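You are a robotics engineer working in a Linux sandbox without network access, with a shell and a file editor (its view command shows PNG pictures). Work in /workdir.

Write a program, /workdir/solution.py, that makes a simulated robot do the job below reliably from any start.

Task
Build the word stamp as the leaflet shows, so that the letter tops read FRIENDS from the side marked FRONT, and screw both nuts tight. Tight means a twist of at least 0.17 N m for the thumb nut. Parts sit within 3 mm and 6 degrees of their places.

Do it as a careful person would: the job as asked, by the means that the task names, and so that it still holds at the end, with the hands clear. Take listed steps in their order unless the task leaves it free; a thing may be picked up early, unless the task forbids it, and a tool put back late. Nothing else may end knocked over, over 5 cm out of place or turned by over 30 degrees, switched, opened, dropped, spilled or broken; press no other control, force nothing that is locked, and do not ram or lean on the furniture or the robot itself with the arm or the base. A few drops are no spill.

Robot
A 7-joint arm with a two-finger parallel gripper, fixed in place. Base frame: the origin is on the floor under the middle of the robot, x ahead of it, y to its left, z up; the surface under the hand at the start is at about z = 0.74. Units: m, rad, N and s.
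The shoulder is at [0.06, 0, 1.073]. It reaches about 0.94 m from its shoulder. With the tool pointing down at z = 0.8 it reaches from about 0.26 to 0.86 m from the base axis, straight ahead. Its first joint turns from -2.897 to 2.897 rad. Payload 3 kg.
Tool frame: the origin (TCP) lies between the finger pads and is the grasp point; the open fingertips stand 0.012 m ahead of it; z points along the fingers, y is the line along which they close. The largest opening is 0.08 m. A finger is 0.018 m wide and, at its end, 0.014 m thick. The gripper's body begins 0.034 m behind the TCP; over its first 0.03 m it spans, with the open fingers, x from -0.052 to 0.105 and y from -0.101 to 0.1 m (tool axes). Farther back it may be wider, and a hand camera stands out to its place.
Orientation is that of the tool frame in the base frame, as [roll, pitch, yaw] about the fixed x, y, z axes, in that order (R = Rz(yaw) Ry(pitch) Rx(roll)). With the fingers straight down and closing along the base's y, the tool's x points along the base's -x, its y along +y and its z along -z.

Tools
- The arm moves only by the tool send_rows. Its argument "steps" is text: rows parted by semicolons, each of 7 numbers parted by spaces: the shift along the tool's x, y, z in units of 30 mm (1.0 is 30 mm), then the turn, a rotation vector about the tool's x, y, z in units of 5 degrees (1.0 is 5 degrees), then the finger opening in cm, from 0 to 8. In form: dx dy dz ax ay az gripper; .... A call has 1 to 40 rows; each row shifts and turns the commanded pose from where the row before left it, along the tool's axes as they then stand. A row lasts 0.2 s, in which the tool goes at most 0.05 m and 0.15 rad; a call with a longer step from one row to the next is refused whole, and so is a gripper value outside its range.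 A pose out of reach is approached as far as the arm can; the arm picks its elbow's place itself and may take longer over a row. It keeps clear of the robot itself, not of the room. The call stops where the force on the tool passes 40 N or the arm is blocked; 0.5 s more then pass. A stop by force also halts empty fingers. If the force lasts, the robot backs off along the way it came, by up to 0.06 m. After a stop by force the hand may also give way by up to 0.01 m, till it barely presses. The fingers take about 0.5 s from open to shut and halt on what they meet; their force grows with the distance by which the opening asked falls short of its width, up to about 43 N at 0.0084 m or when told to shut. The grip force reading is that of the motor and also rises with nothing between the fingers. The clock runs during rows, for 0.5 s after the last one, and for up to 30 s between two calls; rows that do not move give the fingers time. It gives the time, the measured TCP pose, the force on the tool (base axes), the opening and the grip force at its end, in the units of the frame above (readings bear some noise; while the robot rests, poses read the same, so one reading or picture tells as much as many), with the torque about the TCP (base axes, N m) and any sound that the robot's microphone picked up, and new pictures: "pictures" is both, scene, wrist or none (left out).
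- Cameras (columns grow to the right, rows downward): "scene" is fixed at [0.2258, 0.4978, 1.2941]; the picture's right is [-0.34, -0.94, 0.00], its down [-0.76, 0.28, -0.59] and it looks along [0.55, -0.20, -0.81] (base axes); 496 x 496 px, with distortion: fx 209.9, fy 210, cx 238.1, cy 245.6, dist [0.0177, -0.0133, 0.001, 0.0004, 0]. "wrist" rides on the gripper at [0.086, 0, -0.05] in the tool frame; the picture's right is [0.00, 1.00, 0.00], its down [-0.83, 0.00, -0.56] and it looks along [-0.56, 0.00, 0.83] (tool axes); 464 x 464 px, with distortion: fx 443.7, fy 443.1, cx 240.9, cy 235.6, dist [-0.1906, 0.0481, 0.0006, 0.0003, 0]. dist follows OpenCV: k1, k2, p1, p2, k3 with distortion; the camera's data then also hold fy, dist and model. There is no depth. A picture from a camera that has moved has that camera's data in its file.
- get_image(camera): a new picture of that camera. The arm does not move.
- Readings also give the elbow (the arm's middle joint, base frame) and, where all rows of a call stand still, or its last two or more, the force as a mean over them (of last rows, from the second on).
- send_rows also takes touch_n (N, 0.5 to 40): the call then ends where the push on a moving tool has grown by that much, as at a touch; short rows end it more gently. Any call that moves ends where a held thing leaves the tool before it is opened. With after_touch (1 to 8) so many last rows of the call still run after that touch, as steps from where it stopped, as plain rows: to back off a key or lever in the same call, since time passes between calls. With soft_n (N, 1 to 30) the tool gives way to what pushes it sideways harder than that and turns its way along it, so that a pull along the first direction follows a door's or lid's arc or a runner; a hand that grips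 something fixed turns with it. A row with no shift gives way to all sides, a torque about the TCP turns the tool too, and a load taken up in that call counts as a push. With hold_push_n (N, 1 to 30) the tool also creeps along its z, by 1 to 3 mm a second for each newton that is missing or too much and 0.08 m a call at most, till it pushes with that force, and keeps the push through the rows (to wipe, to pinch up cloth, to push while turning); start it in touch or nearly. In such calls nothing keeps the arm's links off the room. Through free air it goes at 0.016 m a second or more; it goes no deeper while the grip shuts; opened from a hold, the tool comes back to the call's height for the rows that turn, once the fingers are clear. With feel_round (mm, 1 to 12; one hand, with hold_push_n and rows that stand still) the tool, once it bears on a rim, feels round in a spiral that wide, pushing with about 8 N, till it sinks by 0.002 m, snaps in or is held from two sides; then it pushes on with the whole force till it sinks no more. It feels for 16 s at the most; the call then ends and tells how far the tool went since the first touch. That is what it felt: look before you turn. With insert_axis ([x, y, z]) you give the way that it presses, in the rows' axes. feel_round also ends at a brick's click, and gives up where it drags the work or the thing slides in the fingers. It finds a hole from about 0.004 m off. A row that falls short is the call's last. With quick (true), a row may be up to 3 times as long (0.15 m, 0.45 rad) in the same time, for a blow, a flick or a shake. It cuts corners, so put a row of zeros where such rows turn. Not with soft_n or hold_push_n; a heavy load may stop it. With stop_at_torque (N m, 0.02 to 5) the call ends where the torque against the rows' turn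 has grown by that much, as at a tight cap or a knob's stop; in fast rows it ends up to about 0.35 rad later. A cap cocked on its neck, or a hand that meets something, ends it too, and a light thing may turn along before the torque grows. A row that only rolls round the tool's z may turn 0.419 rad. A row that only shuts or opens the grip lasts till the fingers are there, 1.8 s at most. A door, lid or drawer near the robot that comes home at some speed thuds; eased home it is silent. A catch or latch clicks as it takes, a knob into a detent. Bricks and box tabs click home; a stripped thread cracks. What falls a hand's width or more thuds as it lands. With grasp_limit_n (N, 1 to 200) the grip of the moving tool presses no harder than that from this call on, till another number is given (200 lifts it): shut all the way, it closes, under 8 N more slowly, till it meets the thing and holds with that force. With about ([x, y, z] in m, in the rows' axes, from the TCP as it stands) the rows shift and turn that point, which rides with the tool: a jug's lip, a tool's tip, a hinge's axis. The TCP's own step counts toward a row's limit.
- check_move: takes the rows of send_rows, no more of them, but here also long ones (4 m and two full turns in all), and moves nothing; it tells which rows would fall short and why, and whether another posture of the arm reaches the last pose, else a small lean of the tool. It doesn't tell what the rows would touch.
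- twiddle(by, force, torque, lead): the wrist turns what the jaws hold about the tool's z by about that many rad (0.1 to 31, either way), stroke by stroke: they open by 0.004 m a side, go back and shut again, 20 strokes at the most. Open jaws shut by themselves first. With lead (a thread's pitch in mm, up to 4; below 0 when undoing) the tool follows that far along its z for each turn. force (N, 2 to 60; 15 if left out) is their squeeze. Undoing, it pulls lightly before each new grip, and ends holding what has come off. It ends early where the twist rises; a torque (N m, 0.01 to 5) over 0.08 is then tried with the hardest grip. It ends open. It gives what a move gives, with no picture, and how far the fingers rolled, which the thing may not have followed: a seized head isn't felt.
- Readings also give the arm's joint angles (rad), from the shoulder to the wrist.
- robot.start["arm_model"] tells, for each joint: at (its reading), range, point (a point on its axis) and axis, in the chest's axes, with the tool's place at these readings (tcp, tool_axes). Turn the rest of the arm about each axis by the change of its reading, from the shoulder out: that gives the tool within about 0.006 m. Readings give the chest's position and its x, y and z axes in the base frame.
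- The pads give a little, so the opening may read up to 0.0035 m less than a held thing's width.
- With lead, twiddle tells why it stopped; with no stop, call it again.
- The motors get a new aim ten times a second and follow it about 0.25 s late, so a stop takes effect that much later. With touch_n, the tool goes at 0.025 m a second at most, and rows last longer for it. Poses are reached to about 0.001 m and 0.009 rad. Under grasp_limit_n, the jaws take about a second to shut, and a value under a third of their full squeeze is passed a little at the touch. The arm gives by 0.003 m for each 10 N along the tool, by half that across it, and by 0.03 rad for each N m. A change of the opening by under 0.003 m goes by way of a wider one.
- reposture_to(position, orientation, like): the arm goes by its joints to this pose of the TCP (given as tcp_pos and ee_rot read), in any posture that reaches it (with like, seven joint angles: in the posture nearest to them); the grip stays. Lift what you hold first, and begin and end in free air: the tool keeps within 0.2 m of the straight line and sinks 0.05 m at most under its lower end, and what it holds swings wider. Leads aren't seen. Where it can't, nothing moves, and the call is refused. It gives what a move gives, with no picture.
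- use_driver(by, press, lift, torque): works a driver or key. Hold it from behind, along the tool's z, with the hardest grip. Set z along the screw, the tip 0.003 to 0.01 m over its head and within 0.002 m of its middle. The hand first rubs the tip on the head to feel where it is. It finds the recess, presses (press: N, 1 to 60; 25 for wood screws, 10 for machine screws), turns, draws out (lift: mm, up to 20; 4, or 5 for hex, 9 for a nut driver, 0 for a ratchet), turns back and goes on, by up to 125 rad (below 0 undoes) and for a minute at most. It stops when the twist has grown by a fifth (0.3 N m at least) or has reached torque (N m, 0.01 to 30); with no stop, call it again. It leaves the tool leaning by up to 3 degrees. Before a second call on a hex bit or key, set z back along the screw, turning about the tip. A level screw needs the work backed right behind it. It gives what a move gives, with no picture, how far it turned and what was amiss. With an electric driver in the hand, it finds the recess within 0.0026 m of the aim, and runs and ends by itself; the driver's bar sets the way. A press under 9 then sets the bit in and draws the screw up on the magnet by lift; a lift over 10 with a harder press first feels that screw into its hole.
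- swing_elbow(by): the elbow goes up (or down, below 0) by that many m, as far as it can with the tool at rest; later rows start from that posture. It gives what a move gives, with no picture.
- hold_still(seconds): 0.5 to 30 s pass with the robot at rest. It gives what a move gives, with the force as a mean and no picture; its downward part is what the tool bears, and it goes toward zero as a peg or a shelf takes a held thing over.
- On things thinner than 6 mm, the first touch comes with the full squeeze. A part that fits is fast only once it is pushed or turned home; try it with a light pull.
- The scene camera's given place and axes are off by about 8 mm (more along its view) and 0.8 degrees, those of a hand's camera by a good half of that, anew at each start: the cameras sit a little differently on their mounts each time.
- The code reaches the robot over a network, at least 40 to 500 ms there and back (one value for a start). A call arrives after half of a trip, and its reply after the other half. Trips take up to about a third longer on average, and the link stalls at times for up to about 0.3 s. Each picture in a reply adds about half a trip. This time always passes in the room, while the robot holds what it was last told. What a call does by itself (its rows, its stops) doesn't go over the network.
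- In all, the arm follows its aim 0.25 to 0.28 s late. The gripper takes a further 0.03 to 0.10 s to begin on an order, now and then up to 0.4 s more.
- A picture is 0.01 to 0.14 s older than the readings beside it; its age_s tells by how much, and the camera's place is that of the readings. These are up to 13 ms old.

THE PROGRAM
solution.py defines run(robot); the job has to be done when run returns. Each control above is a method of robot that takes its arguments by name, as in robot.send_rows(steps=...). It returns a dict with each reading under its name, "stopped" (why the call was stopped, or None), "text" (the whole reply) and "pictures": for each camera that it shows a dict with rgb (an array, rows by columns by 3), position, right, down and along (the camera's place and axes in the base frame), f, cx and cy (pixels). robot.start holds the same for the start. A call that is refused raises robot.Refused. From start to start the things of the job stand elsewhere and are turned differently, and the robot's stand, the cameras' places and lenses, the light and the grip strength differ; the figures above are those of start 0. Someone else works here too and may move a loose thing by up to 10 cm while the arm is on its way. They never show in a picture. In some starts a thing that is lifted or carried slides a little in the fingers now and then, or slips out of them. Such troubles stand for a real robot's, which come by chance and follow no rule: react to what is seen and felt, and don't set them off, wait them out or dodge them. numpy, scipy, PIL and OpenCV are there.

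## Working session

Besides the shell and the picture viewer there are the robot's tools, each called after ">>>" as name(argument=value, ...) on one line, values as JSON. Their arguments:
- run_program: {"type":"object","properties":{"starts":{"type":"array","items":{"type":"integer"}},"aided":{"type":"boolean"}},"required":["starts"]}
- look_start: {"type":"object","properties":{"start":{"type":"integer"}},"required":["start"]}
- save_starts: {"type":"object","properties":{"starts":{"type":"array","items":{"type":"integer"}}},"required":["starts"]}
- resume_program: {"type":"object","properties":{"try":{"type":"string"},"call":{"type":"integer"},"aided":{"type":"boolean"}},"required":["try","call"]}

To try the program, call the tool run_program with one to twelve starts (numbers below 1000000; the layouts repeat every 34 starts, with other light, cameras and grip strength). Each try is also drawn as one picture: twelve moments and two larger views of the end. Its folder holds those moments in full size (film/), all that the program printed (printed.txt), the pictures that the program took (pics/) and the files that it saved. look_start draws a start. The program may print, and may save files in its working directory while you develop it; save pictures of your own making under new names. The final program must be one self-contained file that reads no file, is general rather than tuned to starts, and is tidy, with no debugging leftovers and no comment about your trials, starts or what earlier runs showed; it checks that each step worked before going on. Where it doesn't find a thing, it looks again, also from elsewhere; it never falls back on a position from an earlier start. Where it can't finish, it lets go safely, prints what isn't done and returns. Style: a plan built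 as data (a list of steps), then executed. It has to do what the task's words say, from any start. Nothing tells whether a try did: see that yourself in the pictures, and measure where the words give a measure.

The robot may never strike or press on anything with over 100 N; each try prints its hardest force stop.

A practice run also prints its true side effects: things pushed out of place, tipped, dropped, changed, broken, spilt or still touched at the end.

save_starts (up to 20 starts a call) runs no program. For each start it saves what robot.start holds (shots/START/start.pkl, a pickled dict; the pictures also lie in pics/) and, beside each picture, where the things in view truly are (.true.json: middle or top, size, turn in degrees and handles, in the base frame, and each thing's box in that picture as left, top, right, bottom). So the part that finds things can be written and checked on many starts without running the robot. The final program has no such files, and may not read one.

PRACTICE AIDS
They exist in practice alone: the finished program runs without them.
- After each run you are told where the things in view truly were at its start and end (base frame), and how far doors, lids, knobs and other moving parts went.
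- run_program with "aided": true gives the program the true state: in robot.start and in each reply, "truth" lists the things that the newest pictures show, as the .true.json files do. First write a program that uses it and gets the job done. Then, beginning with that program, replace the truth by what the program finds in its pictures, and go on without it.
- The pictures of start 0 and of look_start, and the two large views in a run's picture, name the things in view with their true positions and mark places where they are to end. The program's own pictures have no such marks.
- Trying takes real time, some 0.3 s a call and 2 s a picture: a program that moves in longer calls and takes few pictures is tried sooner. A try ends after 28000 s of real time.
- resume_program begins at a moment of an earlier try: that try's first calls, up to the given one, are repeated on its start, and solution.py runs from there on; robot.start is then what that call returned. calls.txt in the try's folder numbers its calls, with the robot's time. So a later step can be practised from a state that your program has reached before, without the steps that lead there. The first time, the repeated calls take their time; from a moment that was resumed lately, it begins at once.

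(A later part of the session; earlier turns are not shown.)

```bash
cd /workdir; cat src/d_find.py
```

```text
# ---------------------------------------------------------------- finding things

CELL = 0.003
MAP_X, MAP_Y = np.arange(-0.6, 0.6, CELL), np.arange(-0.39, 0.42, CELL)
MAP = level_grid(MAP_X, MAP_Y)


def on_map(image, points):
    """What a map of the table holds at points."""
    cells = np.clip(np.round((points[:, 1::-1] - MAP[0, 0, 1::-1]) / CELL).astype(int), 0, np.array(MAP.shape[:2]) - 1)
    return image[cells[:, 0], cells[:, 1]]


def over(points, box, margin=0.0):
    """Which points lie over or under a box."""
    return np.all(abs(apply(inv(box[0]), points))[..., :2] < box[1][:2] + margin, -1)


def sightings(part, views, taken, lift=0.0):
    """Rough poses, by lift over the table, where the views show the part's paint in a patch of its size,
    the likeliest first. The boxes in taken are left out."""
    main, long = part.pieces[0], part.long
    seen = np.max([view.rectify(paint_of(view, main, np.eye(4)), MAP_X, MAP_Y, lift - (0.022 if long else 0.012))
                   for view in views], 0)
    seen[np.any([over(MAP, box) for box in taken], 0)] = 0
    ticks = np.arange(-1, 1.001, 1 / round((part.length / 2 + 0.03) / CELL))
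    grid = level_grid(ticks, ticks) * (len(ticks) // 2) * CELL
    yaws, scores = np.arange(0, 180, 3 if long else 45), []
    for yaw in yaws:
        local = apply(turn("z", -yaw), grid)
        inside = over(local, main.box) & ~(long & (abs(local[..., 0]) < 0.045))
        around = over(local, main.box, 0.012 if long else 0.022) & ~over(local, main.box, 0.004 if long else 0.012)
        scores.append(cv2.filter2D(seen, -1, inside / inside.sum() - 1.5 * around / around.sum()))
    best, found = np.max(scores, 0), []
    while best.max() > 0.25 and len(found) < 4:
        i = np.unravel_index(best.argmax(), best.shape)
        level = floor_under(MAP[i]) + lift + (0.005 if long else 0.018)
        found.append(shift(*MAP[i][:2], level) @ turn("z", yaws[np.argmax([s[i] for s in scores])]) @ shift(*-part.middle))
        best[norm(MAP - MAP[i], axis=-1) < 0.012 + part.length / 2] = 0
    return found


def patch_ray(view, part, near):
    """The ray to the middle of the patch of a part's paint near a point, or None."""
    paint, scale = paint_of(view, part.pieces[0], shift(*near)), view.scale(near)
    solid = cv2.morphologyEx(np.uint8(paint > 0.5), cv2.MORPH_OPEN, np.ones((3, 3), np.uint8))
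    bridge = 2 * int((0.008 if part.letter else 0.001) * scale) + 1
    solid = cv2.morphologyEx(solid, cv2.MORPH_CLOSE, np.ones((bridge, bridge), np.uint8))
    best = (0.05, None)
    for contour in cv2.findContours(solid, cv2.RETR_EXTERNAL, cv2.CHAIN_APPROX_SIMPLE)[0]:
        moments = cv2.moments(cv2.convexHull(contour))
        area = moments["m00"] / scale ** 2 / 0.0005
        if area > 0.15:
            middle = np.array([moments["m10"], moments["m01"]]) / moments["m00"]
            weight = min(area, 1 / area) * np.exp(-0.5 * (norm(middle - view.project(near)) / scale / 0.02) ** 2)
            best = max(best, (weight, view.ray(middle)), key=lambda b: b[0])
    return best[1]


@lru_cache
def letter_print(letter):
    """The brightness of a peg's top with its letter and underline, in cells of 0.25 mm."""
    ink = np.zeros((200, 200), np.uint8)
    cv2.putText(ink, letter, (30, 160), cv2.FONT_HERSHEY_SIMPLEX, 5, 255, 19)
    x, y, width, height = cv2.boundingRect(ink)
    half = 5 if letter == "I" else 22
    top = np.zeros((88, 62), np.float32)
    top[12:64, 31 - half:31 + half] = cv2.resize(ink[y:y + height, x:x + width], (2 * half, 52))
    top[73:80, 7:55] = 255
    return cv2.GaussianBlur(top, (0, 0), 2.5) * (-1 if WORD[letter] in ("orange", "yellow") else 1)


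def lettering(views, part, T):
    """How well the top of a peg at T shows its letter, from -1 to 1; None if it is out of sight."""
    face = apply(T, level_grid(np.arange(-30.5, 31), np.arange(43.5, -44, -1)) * 0.00025)
    scores = []
    for view in views:
        pixels = view.project(face)
        if angle_between(view.eye - T[:3, 3], T[:3, 2]) < 72 and view.inside(pixels, 0).all():
            patch = sample(view.rgb.sum(-1), pixels)
            scores.append(cv2.matchTemplate(patch, letter_print(part.letter)[3:-3, 3:-3], cv2.TM_CCOEFF_NORMED).max())
    return max(scores, default=None)


def search_letter(view, part, near):
    """The pose of a peg that stands near a point, from its letter alone."""
    grid = level_grid(np.arange(-60, 61), np.arange(60, -61, -1)) * 0.0005
    grey, template, best = view.rgb.sum(-1), letter_print(part.letter)[::2, ::2], (-np.inf, None)
    for yaw in range(0, 360, 6):
        T = shift(*near[:2], floor_under(near) + PEG_LENGTH) @ turn("z", yaw)
        patch = sample(grey, view.project(apply(T, grid)))
        scores = cv2.matchTemplate(patch, template, cv2.TM_CCOEFF_NORMED)
        middle = np.unravel_index(scores.argmax(), scores.shape) + np.array(template.shape) // 2
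        best = max(best, (scores.max(), T @ shift(*grid[tuple(middle)])), key=lambda b: b[0])
    return best[1]


def judge(views, part, T):
    """Turns a peg at T to the way its letter reads. Gives the pose and its merit, in m2 of matching paint."""
    merit = sum(agreement(view, part.pieces, T)[0] for view in views) / len(views)
    if part.letter and lettering(views, part, T) is not None:
        reading, T = max(((lettering(views, part, U), U) for U in (T, T @ turn("z", 180))), key=lambda r: r[0])
        merit += 0.0003 * (reading - 0.35)
    return T, merit


def sweep_for_bar(views, part, rough):
    """The pose near a rough one, rolled and tilted at will, in which the bar's ends best cover its paint.
    The letter frame has the same paint, so it counts neither way."""
    ends = skin([(np.eye(4), part.shape[0][1] - 0.001)], 0.014)
    ends, beyond = ends[abs(ends[:, 0]) > 0.05], [(x, 0, 0) for x in (-0.113, 0.113)]
    points, weights = np.vstack([ends, beyond]), np.r_[np.full(len(ends), 1 / len(ends)), -0.05, -0.05]
    paints = [paint_of(view, part.pieces[0], rough).copy() for view in views]
    for view, paint in zip(views, paints):
        for box in (FRAME.box, span((-0.108, 0.108), (-0.018, 0.018), (-0.0226, 0))):
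            fill(paint, view.project(skin([box], 1.0)), 0.5)
    chance, spreads = np.random.default_rng(0), np.array([0.02, 0.02, 0.02, 25, 10, 8])
    guesses = np.array([[*apply(rough, part.middle), *Rotation.from_matrix(rough[:3, :3]).as_euler("xyz", degrees=True)]])
    for scale in np.geomspace(1, 0.03, 14):
        guesses = guesses[chance.integers(len(guesses), size=600)] + chance.normal(size=(600, 6)) * spreads * scale
        turns = Rotation.from_euler("xyz", guesses[:, 3:], degrees=True).as_matrix()
        cloud = points @ turns.transpose(0, 2, 1) + guesses[:, None, :3]
        scores = sum(sample(cv2.GaussianBlur(paint, (0, 0), 10 * scale + 1), view.project(cloud), cv2.BORDER_CONSTANT)
                     for view, paint in zip(views, paints)) @ weights
        scores -= 100 * np.maximum(TABLE_Z - 0.002 - cloud[..., 2].min(1), 0)
        best, guesses = scores.argmax(), guesses[np.argsort(-scores)[:30]]
    return pose(turns[best], guesses[0, :3]) @ shift(*-part.middle)


def guess_from_paint(views, part, near):
    """Poses in which a small part near a point may lie, from where its patches of paint meet."""
    rays = [(view.eye, way) for view in views if (way := patch_ray(view, part, near)) is not None]
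    crosses = [np.eye(3) - np.outer(way, way) for _, way in rays]
    near = np.linalg.solve(sum(crosses) + 0.01 * np.eye(3), sum(c @ r[0] for c, r in zip(crosses, rays)) + 0.01 * near)
    for rest in part.rests if len(rays) > 1 else ():
        poses = [shift(*near) @ turn("z", yaw) @ rest @ shift(*-part.middle) for yaw in range(0, 360, 12)]
        merits = np.array([sum(agreement(view, part.pieces, T)[0] for view in views) for T in poses])
        peaks = [k for k in np.argsort(-merits) if merits[k] >= max(merits[k - 1], merits[(k + 1) % len(poses)])]
        yield from (poses[k] for k in peaks[:3])


def guess_bar(views, part, rough):
    """Poses in which the bar may lie near a rough one: standing, or rolled over and tilted."""
    yield from (slide_onto_paint(view, part.pieces, rough @ turn("z", a), 0.015) for view in views for a in (-2, 2))
    for roll in (0, 90):
        T = sweep_for_bar(views, part, rough @ turn("x", roll))
        yield from (T, T @ shift(*part.middle) @ turn("x", 180) @ shift(*-part.middle))


def recognise(views, part, rough, blockers):
    """The pose of a part near a rough one, from views of several sides, and the share of its edges met;
    None if they don't show it."""
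    near, best = apply(rough, part.middle), (-np.inf, None, 0)
    trials = [(T, WIDE) for T in (guess_bar(views, part, rough) if part.long else guess_from_paint(views, part, near))]
    trials += [(search_letter(view, part, near), NARROW) for view in views if part.letter]
    for trial, reaches in trials:
        T, share = refine(views, part.pieces, trial, [0.006] * 3 + [0.03, 0.03, 0.1], blockers, reaches)
        T, merit = judge(views, part, T)
        lowest = apply(T, part.corners)[:, 2].min() - floor_under(apply(T, part.middle))
        merit += 0.0004 * share - 0.08 * max(-lowest - 0.002, 0) - 0.01 * np.clip(lowest - 0.003, 0, 0.006)
        best = max(best, (merit, T, share), key=lambda b: b[0])
    return (squared_up(part, best[1]), best[2]) if trials and shows(views, part, *best[1:]) else None


def shows(views, part, T, share):
    """Whether the views bear out a part's pose: its edges, its paint, which gloss may wash out, and its letter."""
    matching, whole = sum(agreement(view, part.pieces, T) for view in views)
    reading = lettering(views, part, T) if part.letter and T[2, 2] > 0.9 else None
    if reading is not None and reading < max(0.35, lettering(views, part, T @ turn("z", 180))):
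        return False
    return share > 0.48 and matching > max(1.3 - 2 * share, -0.55 if (reading or 0) > 0.75 else -0.2) * whole


def squared_up(part, T):
    """The pose with a slight tilt, which is the measuring's own, taken out."""
    axes = [2] if part.pieces[0].paint == "brass" else [0, 1, 2]
    up = max((sign * T[:3, k] for k in axes for sign in (-1, 1)), key=lambda axis: axis[2])
    if angle_between(up, UP) > (0.8 if part.long else 6):
        return T
    pivot = shift(*apply(T, part.middle))
    return pivot @ raising(up) @ inv(pivot) @ T


def follow(view, part, blockers):
    """The pose of a part that may have shifted a little, from one more view; None if it isn't there."""
    starts = part.pose, slide_onto_paint(view, part.pieces, part.pose, 0.008, blockers)
    spreads = [0.003, 0.003, 0.0002, 0, 0, 0.003 if part.long else 0.03]
    T, share = max((refine([view], part.pieces, T, spreads, blockers, reaches)
                    for T, reaches in zip(starts, [NARROW, (5, 2.5, 2)])), key=lambda r: r[1])
    return T if share > 0.8 or shows([view], part, T, share) else None


def slippage(view, part, T):
    """How far a held part has slid from the pose T, along the pads: a shift in the tool frame."""
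    tool = inv(view.place) @ view.hand

    def trial(start):
        U = shift(*tool[:3, :3] @ start) @ T
        U, share = refine([view], part.pieces, U, [0.001, 0.001, 0.001, 0, 0, 0], reaches=NARROW)
        matching, whole = agreement(view, part.pieces, U)
        slid = (U - T)[:3, 3] @ tool[:3, :3] * [1, 0, 1]
        return share + 0.5 * matching / max(whole, 1e-9) - abs(slid) @ [20, 0, 8], slid

    down = max((trial([0, 0, z]) for z in np.arange(-0.004, 0.0161, 0.001)), key=lambda t: t[0])
    ray = unit(apply(inv(tool), apply(T, part.middle)) + down[1] - apply(inv(tool), view.eye))
    return max([down, *[trial(down[1] + k * ray) for k in np.arange(-0.008, 0.0081, 0.002)]], key=lambda t: t[0])[1]


def find_board(view, z):
    """The bench frame as a picture in the base frame shows it (wooden board, green mat), and how well."""
    cell, size = 0.006, 70
    xs, ys = np.arange(-0.7, 1.5, cell), np.arange(-1.4, 1.4, cell)
    seen = view.rectify(np.ones(view.rgb.shape[:2], np.float32), xs, ys, z) > 0.99
    red, green, blue = view.rgb.transpose(2, 0, 1) / (view.rgb.sum(-1) + 40)
    maps = [view.rectify(feature, xs, ys, z) for feature in (red - blue, green - red)]
    maps = [np.where(seen, flat - np.median(flat[seen]), 0).astype(np.float32) for flat in maps]
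    ticks = np.arange(-size, size + 1) * cell
    grid = level_grid(ticks, ticks)
    X, Y = np.meshgrid(xs[size:-size], ys[size:-size])
    best = (-np.inf, None)
    for yaw in range(-180, 180, 2):
        local = apply(turn("z", -yaw), grid)
        metal, board = over(local, PLATE.box), over(local, BOARD)
        mat, around = over(local, MAT.box) & ~metal, over(local, BOARD, 0.04) & ~board
        metal, mat, around, wood = (area / area.sum() for area in (metal, mat, around, board & ~mat & ~metal))
        templates = wood - (around + mat) / 2, 2 * mat - wood - (around + metal) / 2
        score = sum(cv2.matchTemplate(m, t.astype(np.float32), cv2.TM_CCORR) for m, t in zip(maps, templates))
        back = turn("z", yaw)[:2, 1]
        score[(X * back[0] + Y * back[1] < 0) | (np.hypot(X, Y) > 1.0)] = -1
        i = np.unravel_index(score.argmax(), score.shape)
        if score[i] > best[0]:
            best = (score[i], shift(X[i], Y[i], z - BOARD_Z) @ turn("z", yaw))
    return best[1], best[0]


def fit_board(view, reach, blockers=()):
    """Where one view shows the board, in the bench frame as it stands, and the share of its edges met."""
    blockers, T = [CLAMP, *blockers], np.eye(4)
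    if reach > 0.015:
        spins = [slide_onto_paint(view, LANDMARKS, turn("z", a), reach, blockers) for a in range(-4, 5, 2)]
        T = max((refine([view], LANDMARKS, T, [0.01, 0.01, 0.01, 0, 0, 0.03], blockers) for T in spins), key=lambda r: r[1])[0]
    elif reach > 0.003:
        T = slide_onto_paint(view, LANDMARKS, T, reach, blockers)
    spreads = [reach / 3, reach / 3, 0.001 if reach > 0.013 else 0.0001, 0, 0, reach]
    T, _ = refine([view], LANDMARKS, T, spreads, blockers, WIDE[1:])
    starts = [np.eye(4), *[shift(y=y) @ T for y in (-0.002, 0, 0.002)]]
    return max((refine([view], LANDMARKS, T, spreads, blockers, NARROW) for T in starts), key=lambda r: r[1])


def calibrate(views, place, mount, level_spread):
    """Fits the board's place and the wrist camera's mount together; also gives the share of edges met."""
    marks, count = [], 0
    for view in views:
        T, _ = fit_board(view.locate(place, mount), 0.014)
        T, _ = refine([view], LANDMARKS, T, [0.006] * 3 + [0.01] * 3, [CLAMP])
        found, expected = edge_marks(view, LANDMARKS, T, [CLAMP], 2)
        marks.append(found)
        count += expected

    def moved(d):
        return place @ twist([*d[:3], 0, 0, d[3]]), mount + d[4:]

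    def residuals(d):
        return np.concatenate([misses(view.locate(*moved(d)), np.eye(4), m) for view, m in zip(views, marks)])

    d = np.zeros(10)
    for tolerance in (5, 2, 0.6, 0.6):
        d = robust_fit(residuals, [0.02, 0.02, level_spread, 0.05, *[0.005] * 3, *[0.008] * 3], tolerance, d)
    return *moved(d), np.sum(abs(residuals(d)) < 1.2) / max(count, 1)


def leaflet_box(x, y, yaw, half_width):
    """The leaflet, which leans back from the middle of its lower edge at x, y."""
    return shift(x, y, TABLE_Z) @ turn("z", yaw) @ turn("x", 54) @ shift(0, 0.165, -0.03), np.array([half_width, 0.17, 0.033])


def find_leaflet(views):
    """The leaflet's box from its lower edge, or None."""
    paper = np.max([view.rectify(view.painted("paper"), MAP_X, MAP_Y, TABLE_Z) for view in views], 0) > 0.5
    paper = cv2.morphologyEx(np.uint8(paper & (MAP[..., 1] > 0.17) & (abs(MAP[..., 0]) < 0.3)), cv2.MORPH_CLOSE, np.ones((3, 3), np.uint8))
    paper = cv2.morphologyEx(paper, cv2.MORPH_OPEN, np.ones((5, 5), np.uint8)) > 0
    xs, ys = MAP_X[paper.any(0)], MAP_Y[paper.argmax(0)][paper.any(0)]
    if len(xs) < 0.3 / CELL:
        return None
    slope = max(np.arange(-0.15, 0.151, 0.01), key=lambda k: np.sum(abs(ys - k * xs - np.median(ys - k * xs)) < CELL))
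    level = np.median(ys - slope * xs)
    left, right = xs[abs(ys - slope * xs - level) < 3 * CELL][[0, -1]]
    middle = (left + right) / 2
    return leaflet_box(middle, level + slope * middle - CELL, np.degrees(slope), 0.215 + abs(right - left - 0.42) / 2)


def find_cloths(views):
    """A height map of the big coloured things that lie beside the board."""
    shown, coloured = np.zeros(MAP.shape[:2]), np.zeros(MAP.shape[:2])
    for view in views:
        shown += view.rectify(view.clear, MAP_X, MAP_Y, TABLE_Z) > 0.99
        coloured += view.rectify(view.clear * (view.hsv[1] > 0.35), MAP_X, MAP_Y, TABLE_Z) > 0.5
    cloth = np.uint8((coloured > 0.6 * shown) & ~over(MAP, BOARD, 0.004) & (abs(MAP[..., 0]) < 0.55))
    cores = cv2.morphologyEx(cloth, cv2.MORPH_OPEN, np.ones((13, 13), np.uint8))
    cloth &= cv2.dilate(cores, np.ones((11, 11), np.uint8))
    depth = cv2.distanceTransform(cloth, cv2.DIST_L2, 3) * CELL
    return np.where(cloth, TABLE_Z + np.minimum(0.008 + 1.5 * depth, 0.06), -1.0)


def find_spares(views):
    """Boxes for the other letters' pegs, which stand in the racks."""
    spares = []
    for x, y in RACK_SLOTS:
        top = skin([span((x - 0.005, x + 0.005), (y - 0.008, y + 0.008), (0.007, 0.007))], 0.002)
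        if all(sample(view.painted(paint, top[0]), view.project(top), cv2.BORDER_CONSTANT).mean() < 0.6
               for view in views for paint in ("wood", *WORD.values())):
            spares.append(span((x - 0.009, x + 0.009), (y - 0.012, y + 0.012), (BOARD_Z, 0.007)))
    return spares
```

```bash
cd /workdir; cat src/e_arm.py src/f_bench.py
```

```text
# ---------------------------------------------------------------- the arm

WRENCH_GRIP = 30  # N; at this squeeze the fingers slip on a nut before its thread is at risk


class Arm:
    """Moves the tool to poses in the bench frame and takes pictures."""

    def __init__(self, robot):
        self.robot, self.state = robot, robot.start
        self.place, self.mount, self.white, self.offset = np.eye(4), np.zeros(6), np.ones(3), np.zeros(3)
        self.opening = min(self.state["finger_gap"], 0.08)
        self.aim = self.measured()
        model = robot.start["arm_model"]
        chest = pose(np.transpose(robot.start["chest axes"]), robot.start["chest position"])
        self.rest, self.limits = np.array(model["at"]), np.array(model["range"])
        self.pivots, self.axes = apply(chest, model["point"]), unit(np.array(model["axis"]) @ chest[:3, :3].T)
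        self.rest_tool = chest @ pose(Rotation.from_matrix(np.transpose(model["tool_axes"])).as_matrix(), model["tcp"])

    def measured(self):
        """The tool's pose in the base frame."""
        return pose(Rotation.from_euler("xyz", self.state["ee_rot"]).as_matrix(), self.state["tcp_pos"] + self.offset)

    @property
    def tool(self):
        return inv(self.place) @ self.measured()

    @property
    def gap(self):
        return self.state["finger_gap"]

    @property
    def joints(self):
        return np.array(self.state["joint angles"])

    def forward(self, joints):
        """Tool poses, joint points and joint axes in the base frame, for rows of joint angles."""
        T, points, axes = np.tile(np.eye(4), (len(joints), 1, 1)), [], []
        for i, (pivot, axis) in enumerate(zip(self.pivots, self.axes)):
            points.append(T[:, :3, :3] @ pivot + T[:, :3, 3])
            axes.append(T[:, :3, :3] @ axis)
            step = np.tile(np.eye(4), (len(joints), 1, 1))
            step[:, :3, :3] = Rotation.from_rotvec(np.outer(joints[:, i] - self.rest[i], axis)).as_matrix()
            step[:, :3, 3] = pivot - step[:, :3, :3] @ pivot
            T = T @ step
        return T @ self.rest_tool, np.stack(points, 1), np.stack(axes, 1)

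    def solve(self, poses):
        """Elbow-up joint angles for tool poses, and which of the poses they reach with room to spare."""
        goal = self.place @ np.asarray(poses)
        q = np.tile([0, 0.5, 0, 1.9, 0, 0.8, 0.0], (len(goal), 1))
        q[:, 0] = np.arctan2(goal[:, 1, 3], goal[:, 0, 3])
        middle = self.limits[6].mean()
        q[:, 6] = (q[:, 0] - np.arctan2(-goal[:, 0, 1], goal[:, 1, 1]) - middle + np.pi) % (2 * np.pi) - np.pi + middle
        low, high = self.limits[:, 0] + 0.1, self.limits[:, 1] - 0.1
        low[3] = 0.68
        for k in range(32):
            T, points, axes = self.forward(q)
            miss = np.hstack([goal[:, :3, 3] - T[:, :3, 3], 0.3 * rotvec(goal @ inv(T))])
            J = np.concatenate([np.cross(axes, T[:, None, :3, 3] - points), 0.3 * axes], 2)
            pull = np.array([0, 0, 1e-3, 0, 3e-4, 0, 0]) * (k < 18)
            normal = J @ J.transpose(0, 2, 1) + np.diag(pull + (2e-3 if k < 18 else 1e-4))
            wish = J @ miss[..., None] - (pull * q)[..., None]
            step = np.linalg.solve(normal, wish)[..., 0]
            stuck = np.where(step < 0, q <= low, q >= high)
            step = np.linalg.solve(normal + 100 * stuck[..., None] * np.eye(7), wish)[..., 0]
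            q = np.clip(q + step * np.minimum(1, 0.4 / (abs(step).max(1, keepdims=True) + 1e-9)), low, high)
        return q, (norm(miss, axis=1) < 0.001) & (abs(q[:, 2]) < 0.9)

    def wrist(self, joints):
        """Points around the arm's wrist, in the bench frame."""
        centre = apply(inv(self.place), self.forward(joints[None])[1][0, 4])
        return centre + 0.085 * unit(np.array([d for d in product((-1, 0, 1), repeat=3) if any(d)], float))

    def send(self, rows, **options):
        self.state = self.robot.send_rows(steps=";".join(rows), **options)
        return self.state["stopped"]

    def row(self, move=np.zeros(3), spin=np.zeros(3)):
        return " ".join(f"{v:.5f}" for v in (*move / 0.03, *np.degrees(spin) / 5, self.opening * 100))

    def move(self, goal, step=0.03, **options):
        """Goes straight to a pose, by at most step a row. Tells why it stopped short, if it did."""
        goal = self.place @ goal
        way, spin = goal[:3, 3] - self.aim[:3, 3], rotvec(inv(self.aim) @ goal)
        count = int(np.clip(np.ceil(max(norm(way) / step, norm(spin) / 0.1)), 1, 40))
        rows = [self.row((self.aim @ twist([0, 0, 0, *spin * k / count]))[:3, :3].T @ way / count, spin / count)
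                for k in range(count)]
        stopped = self.send(rows, **options)
        self.aim = self.measured() if stopped else goal
        return stopped

    def settle(self, goal, tolerance=0.0004):
        """Goes to a pose and trims away what the readings show to be left."""
        stopped = self.move(goal, 0.01)
        for _ in range(5):
            miss = goal @ inv(self.tool)
            way, spin = goal[:3, 3] - self.tool[:3, 3], rotvec(miss)
            if stopped or (norm(way[:2]) < tolerance and abs(way[2]) < 0.001 and norm(spin) < 0.005):
                break
            aim = inv(self.place) @ self.aim
            stopped = self.move(pose(twist([0, 0, 0, *0.7 * spin])[:3, :3] @ aim[:3, :3], aim[:3, 3] + 0.7 * way))
        return stopped

    def nudge(self, way, step=0.01, **options):
        """Shifts the commanded pose."""
        return self.move(shift(*way) @ inv(self.place) @ self.aim, step, **options)

    def grip(self, opening, **options):
        self.opening = float(np.clip(opening, 0, 0.08))
        self.send([self.row()] * 3, **options)

    def swing(self, goal, joints):
        """Goes to a pose by the joints."""
        goal = self.place @ goal
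        self.state = self.robot.reposture_to(position=(goal[:3, 3] - self.offset).tolist(), like=joints.tolist(),
                                             orientation=Rotation.from_matrix(goal[:3, :3]).as_euler("xyz").tolist())
        self.aim = self.measured() if self.state["stopped"] else goal
        return self.state["stopped"]

    def look(self):
        """Takes a picture at rest, and brings the tool's readings in line with the camera's place."""
        self.send([self.row()], pictures="wrist")
        picture = self.state["pictures"]["wrist"]
        change = (View(picture).given @ inv(CAMERA) - self.measured())[:3, 3]
        self.offset, self.aim = self.offset + change, shift(*change) @ self.aim
        return View(picture, self.place, self.mount, self.white, self.measured(), self.gap)

    def feel(self, reach):
        """Presses down lightly and feels round till the held thing sinks into its place."""
        self.send([self.row()] * 10, hold_push_n=6, feel_round=reach * 1000)
        self.aim = self.measured()

    def twiddle(self, turns):
        """Runs a nut down its thread with a light grip."""
        self.state = self.robot.twiddle(by=2 * np.pi * turns, lead=THREAD_PITCH * 1000, torque=0.08)
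        self.aim, self.opening = self.measured(), min(self.gap, 0.08)

    def wrench(self, start, angle, torque=None):
        """Grips a nut at a pose and turns it clockwise by an angle: gently, till it resists with the torque,
        or, given none, as far as the fingers take it along. Tells whether the torque was reached."""
        self.grip(0.03)
        self.settle(start)
        self.grip(0, grasp_limit_n=WRENCH_GRIP)
        count, options = (6, {}) if torque is None else (16, {"stop_at_torque": max(torque - self.twist_felt(), 0.02)})
        stopped = self.send([self.row(spin=np.radians(angle / count) * UP)] * count, **options)
        self.aim = self.measured()
        return "torque" in (stopped or "")

    def twist_felt(self):
        """The torque (N m) that the resting hand bears about the vertical, as a mean of readings."""
        readings = []
        for _ in range(3):
            self.send([self.row()])
            readings.append(self.state["moment"][2])
        return np.mean(readings)


# ---------------------------------------------------------------- getting about and looking

SURVEY = [(0.28, -0.15), (0.28, 0.08), (-0.04, 0.08), (-0.36, 0.08), (-0.36, -0.15), (-0.04, -0.15)]
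SURVEY_SIDES = [(90, 20), (150, 20), (30, 20), (90, 40), (270, 30)]


@lru_cache
def hand_points(gap):
    return np.vstack([HAND_BODY, HAND_NECK, skin(fingers(gap), 0.003)])


class Bench:
    """What is known of the things on the table, and safe ways for the arm among them."""

    def __init__(self, robot):
        self.robot, self.arm = robot, Arm(robot)
        parts = [*map(make_peg, WORD), make_bar(), make_nut("left nut", -STUD_X), make_nut("right nut", STUD_X)]
        self.parts = {part.name: part for part in parts}
        self.leaflet, self.spares, self.cloths = leaflet_box(0, 0.18, 0, 0.27), [], np.full(MAP.shape[:2], -1.0)
        self.held = self.hold = None
        self.failed, self.surveys = [], 0

    def part_boxes(self, *but):
        return [box for part in self.parts.values() if part.pose is not None and part not in but for box in part.boxes()]

    def obstacles(self, *but):
        return [*FIXTURES, *WALLS, self.leaflet, *self.spares, *self.part_boxes(*but)]

    def blockers(self, part):
        """What may hide a part from the camera."""
        return [FRAME.box, *[stud.box for stud in STUDS], *self.spares, *self.part_boxes(part)]

    def load(self):
        """The held part's boxes in the tool frame."""
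        return [] if self.held is None else placed(inv(self.hold.tool), self.held.shape)

    def moving_points(self):
        points = hand_points(round(self.arm.gap, 2))
        return points if self.held is None else np.vstack([points, skin(self.load(), 0.005)])

    def headroom(self, tools, joints):
        """For each tool pose, how far the hand and its load keep from all that may lie on the table."""
        points, boxes = self.moving_points(), self.obstacles() + [CLUTTER]
        return (distance(np.vstack([apply(T, points), self.arm.wrist(q)]), boxes) for T, q in zip(tools, joints))

    def path_is_clear(self, start, end):
        path = np.linspace(start, end, int(abs(end - start).max() / 0.06) + 3)
        rooms = list(self.headroom(inv(self.arm.place) @ self.arm.forward(path)[0], path))
        return min(rooms) >= min(0.02, 0.8 * rooms[0], 0.8 * rooms[-1])

    def raised(self, tool):
        """A tool pose, lifted till the hand and its load are well over what lies on the table."""
        points = apply(tool, self.moving_points())
        return shift(z=max(np.max(np.where(over(points, FRAME.box, 0.025), 0.072, 0.045) - points[:, 2]), 0)) @ tool

    def check_load(self):
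        if self.held is not None and self.arm.gap < self.hold.width - 0.006:
            name, self.held = self.held.name, None
            raise Trouble(f"the {name} slipped out of the fingers")

    def rise(self):
        goal = self.raised(self.arm.tool)
        if goal[2, 3] > self.arm.tool[2, 3] + 0.003:
            self.arm.move(goal, 0.015)
        self.check_load()

    def routes(self, goal):
        """Postures by way of which the arm may get to a pose: none, then ever higher ones."""
        arm = self.arm
        (end,), (reached,) = arm.solve([goal])
        for height in (-1.0, 0.12, 0.17, 0.23) if reached else ():
            lifted = [shift(z=height - T[2, 3]) @ T for T in (arm.tool, goal) if height - T[2, 3] > 0.01]
            yield arm.solve(lifted + [goal])[0]
        for lift in (0.2, 0.35, 0.5) if reached else ():
            yield np.array([arm.joints, end, end]) - np.outer([lift, lift, 0], np.eye(7)[1])

    def travel(self, goal):
        """Brings the hand through free air to a pose."""
        self.rise()
        arm = self.arm
        for joints in self.routes(goal):
            if all(self.path_is_clear(a, b) for a, b in zip([arm.joints, *joints], joints)):
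                break
        else:
            raise Trouble("there is no clear way for the arm")
        for T, q in zip([*inv(arm.place) @ arm.forward(joints)[0][:-1], goal], joints):
            try:
                stopped = arm.swing(T, q)
            except self.robot.Refused:
                stopped = arm.move(T) or norm(arm.tool[:3, 3] - T[:3, 3]) > 0.01
            self.check_load()
            if stopped:
                raise Trouble("the arm stopped on its way")

    def creep(self, goal, step=0.005):
        """Goes straight to a pose where nothing should be in the way, ready to stop at a touch."""
        stopped = self.arm.move(goal, step, touch_n=4)
        self.check_load()
        if stopped or norm(self.arm.tool[:3, 3] - goal[:3, 3]) > 0.005:
            raise Trouble("something was in the hand's way")

    def descend_to(self, tool):
        above = self.raised(tool)
        self.travel(above)
        if above[2, 3] > tool[2, 3]:
            self.creep(tool)

    def look_at(self, target, far, heading, lean, unlike=()):
        """Takes a picture of a point from as near to the wished distance, side and slant as the arm can, and
        from another direction than the views in unlike."""
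        def cost(option):
            way = -(hand_pose(target, *option) @ CAMERA)[:3, 2]
            alike = sum(max(45 - angle_between(way, view.eye - target), 0) for view in unlike)
            return abs(option[0] - heading) / 4 + abs(option[1] - lean) + 3 * alike

        if self.held is None and self.arm.opening < 0.08:
            self.rise()
            self.arm.grip(0.08)
        options = sorted(product(heading + np.arange(-180, 180, 15), range(-30, 51, 10)), key=cost)
        eyes = np.array([hand_pose(target, *option) @ pose(CAMERA[:3, :3]) for option in options])
        for back in far * np.array([1, 1.4, 2, 2.8]):
            tools = eyes @ shift(z=-back) @ inv(CAMERA)
            joints, reached = self.arm.solve(tools)
            for T, room in zip(tools[reached], self.headroom(tools[reached], joints[reached])):
                if room > 0.022:
                    self.travel(T)
                    return self.arm.look()
        raise Trouble("there is no place to look from")

    def survey(self):
        """Pictures of the whole table, each time from another side."""
        heading, lean = SURVEY_SIDES[self.surveys % len(SURVEY_SIDES)]
        self.surveys += 1
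        return [self.look_at((x, y, TABLE_Z), 0.42, heading, lean) for x, y in SURVEY]

    def could_lie(self, part, T):
        """Whether a part at T rests on something and isn't inside another thing."""
        points, ground = skin(placed(T, part.shape), 0.005), [TABLE, BOARD, *self.obstacles(part)]
        rests = distance(points, ground) < 0.004 or on_map(self.cloths, points).max() > TABLE_Z
        return rests and distance(apply(T, [part.middle]), self.part_boxes(part) + self.spares) > 0.002

    def examine(self, part, rough):
        """Looks at a place from several sides. Sets the part's pose, and tells whether it is there."""
        target, views, part.pose, best = apply(rough, part.middle), [], None, 0
        far, facing = (0.3, heading_of(rough[:, 0]) % 180) if part.long else (0.2, 90)
        for side in (-45, 45, 135, -135):
            views.append(self.look_at(target, far, facing + side + 20 * (self.surveys % 3 - 1), 10, views))
            for earlier in [[view] for view in views[:-1]] + [views[:-1]] * (len(views) > 2):
                T, share = recognise(earlier + views[-1:], part, rough, self.blockers(part)) or (None, 0)
                if share > best and self.could_lie(part, T):
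                    part.pose, best = T, share
            if best > 0.7 or (best == 0 and len(views) == 3):
                break
        return best > 0

    def find(self, parts, views=None):
        """Finds the parts, and any other loose one that is no longer where it was seen."""
        for attempt in range(len(SURVEY_SIDES)):
            views = views if views and attempt == 0 else self.survey()
            for part in self.parts.values():
                if part.pose is not None and not part.fitted:
                    if all(agreement(view, part.pieces, part.pose)[0] <= 0 for view in views):
                        part.pose = None
            for part in sorted(self.parts.values(), key=lambda p: p.letter == "I"):
                taken = [span((-0.2, 0.2), (self.leaflet[0][1, 3] - 0.11, 1), (0, 1)), *[CLAMP] * part.long]
                taken += [box for other in self.parts.values() if other.pose is not None
                          and other.pieces[0].paint in ("brass", "yellow") for box in swollen(other.boxes(), 0.006)]
                if part.pose is None and part is not self.held:
                    on_stamp = [T for T in sightings(part, views, taken, 0.05) if over(apply(T, part.middle), CLAMP)]
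                    places = sightings(part, views, taken)[:2 + attempt] + [*on_stamp, part.seat] * (attempt > 0)
                    any(self.examine(part, rough) for rough in places)
            if all(part.pose is not None for part in parts):
                return
        raise Missing("can't find the " + " and the ".join(part.name for part in parts if part.pose is None))

    def relocate(self, view, reach):
        """Follows the board, which may slide on the table, with the bench frame. Tells whether it is seen."""
        T, share = fit_board(view, reach, swollen(self.part_boxes() + placed(self.arm.tool, self.load()), 0.001))
        if share > 0.45:
            self.arm.place = self.arm.place @ shift(*T[:2, 3]) @ turn("z", heading_of(T[:, 0]))
            view.locate(self.arm.place, self.arm.mount)
        return share > 0.45
```

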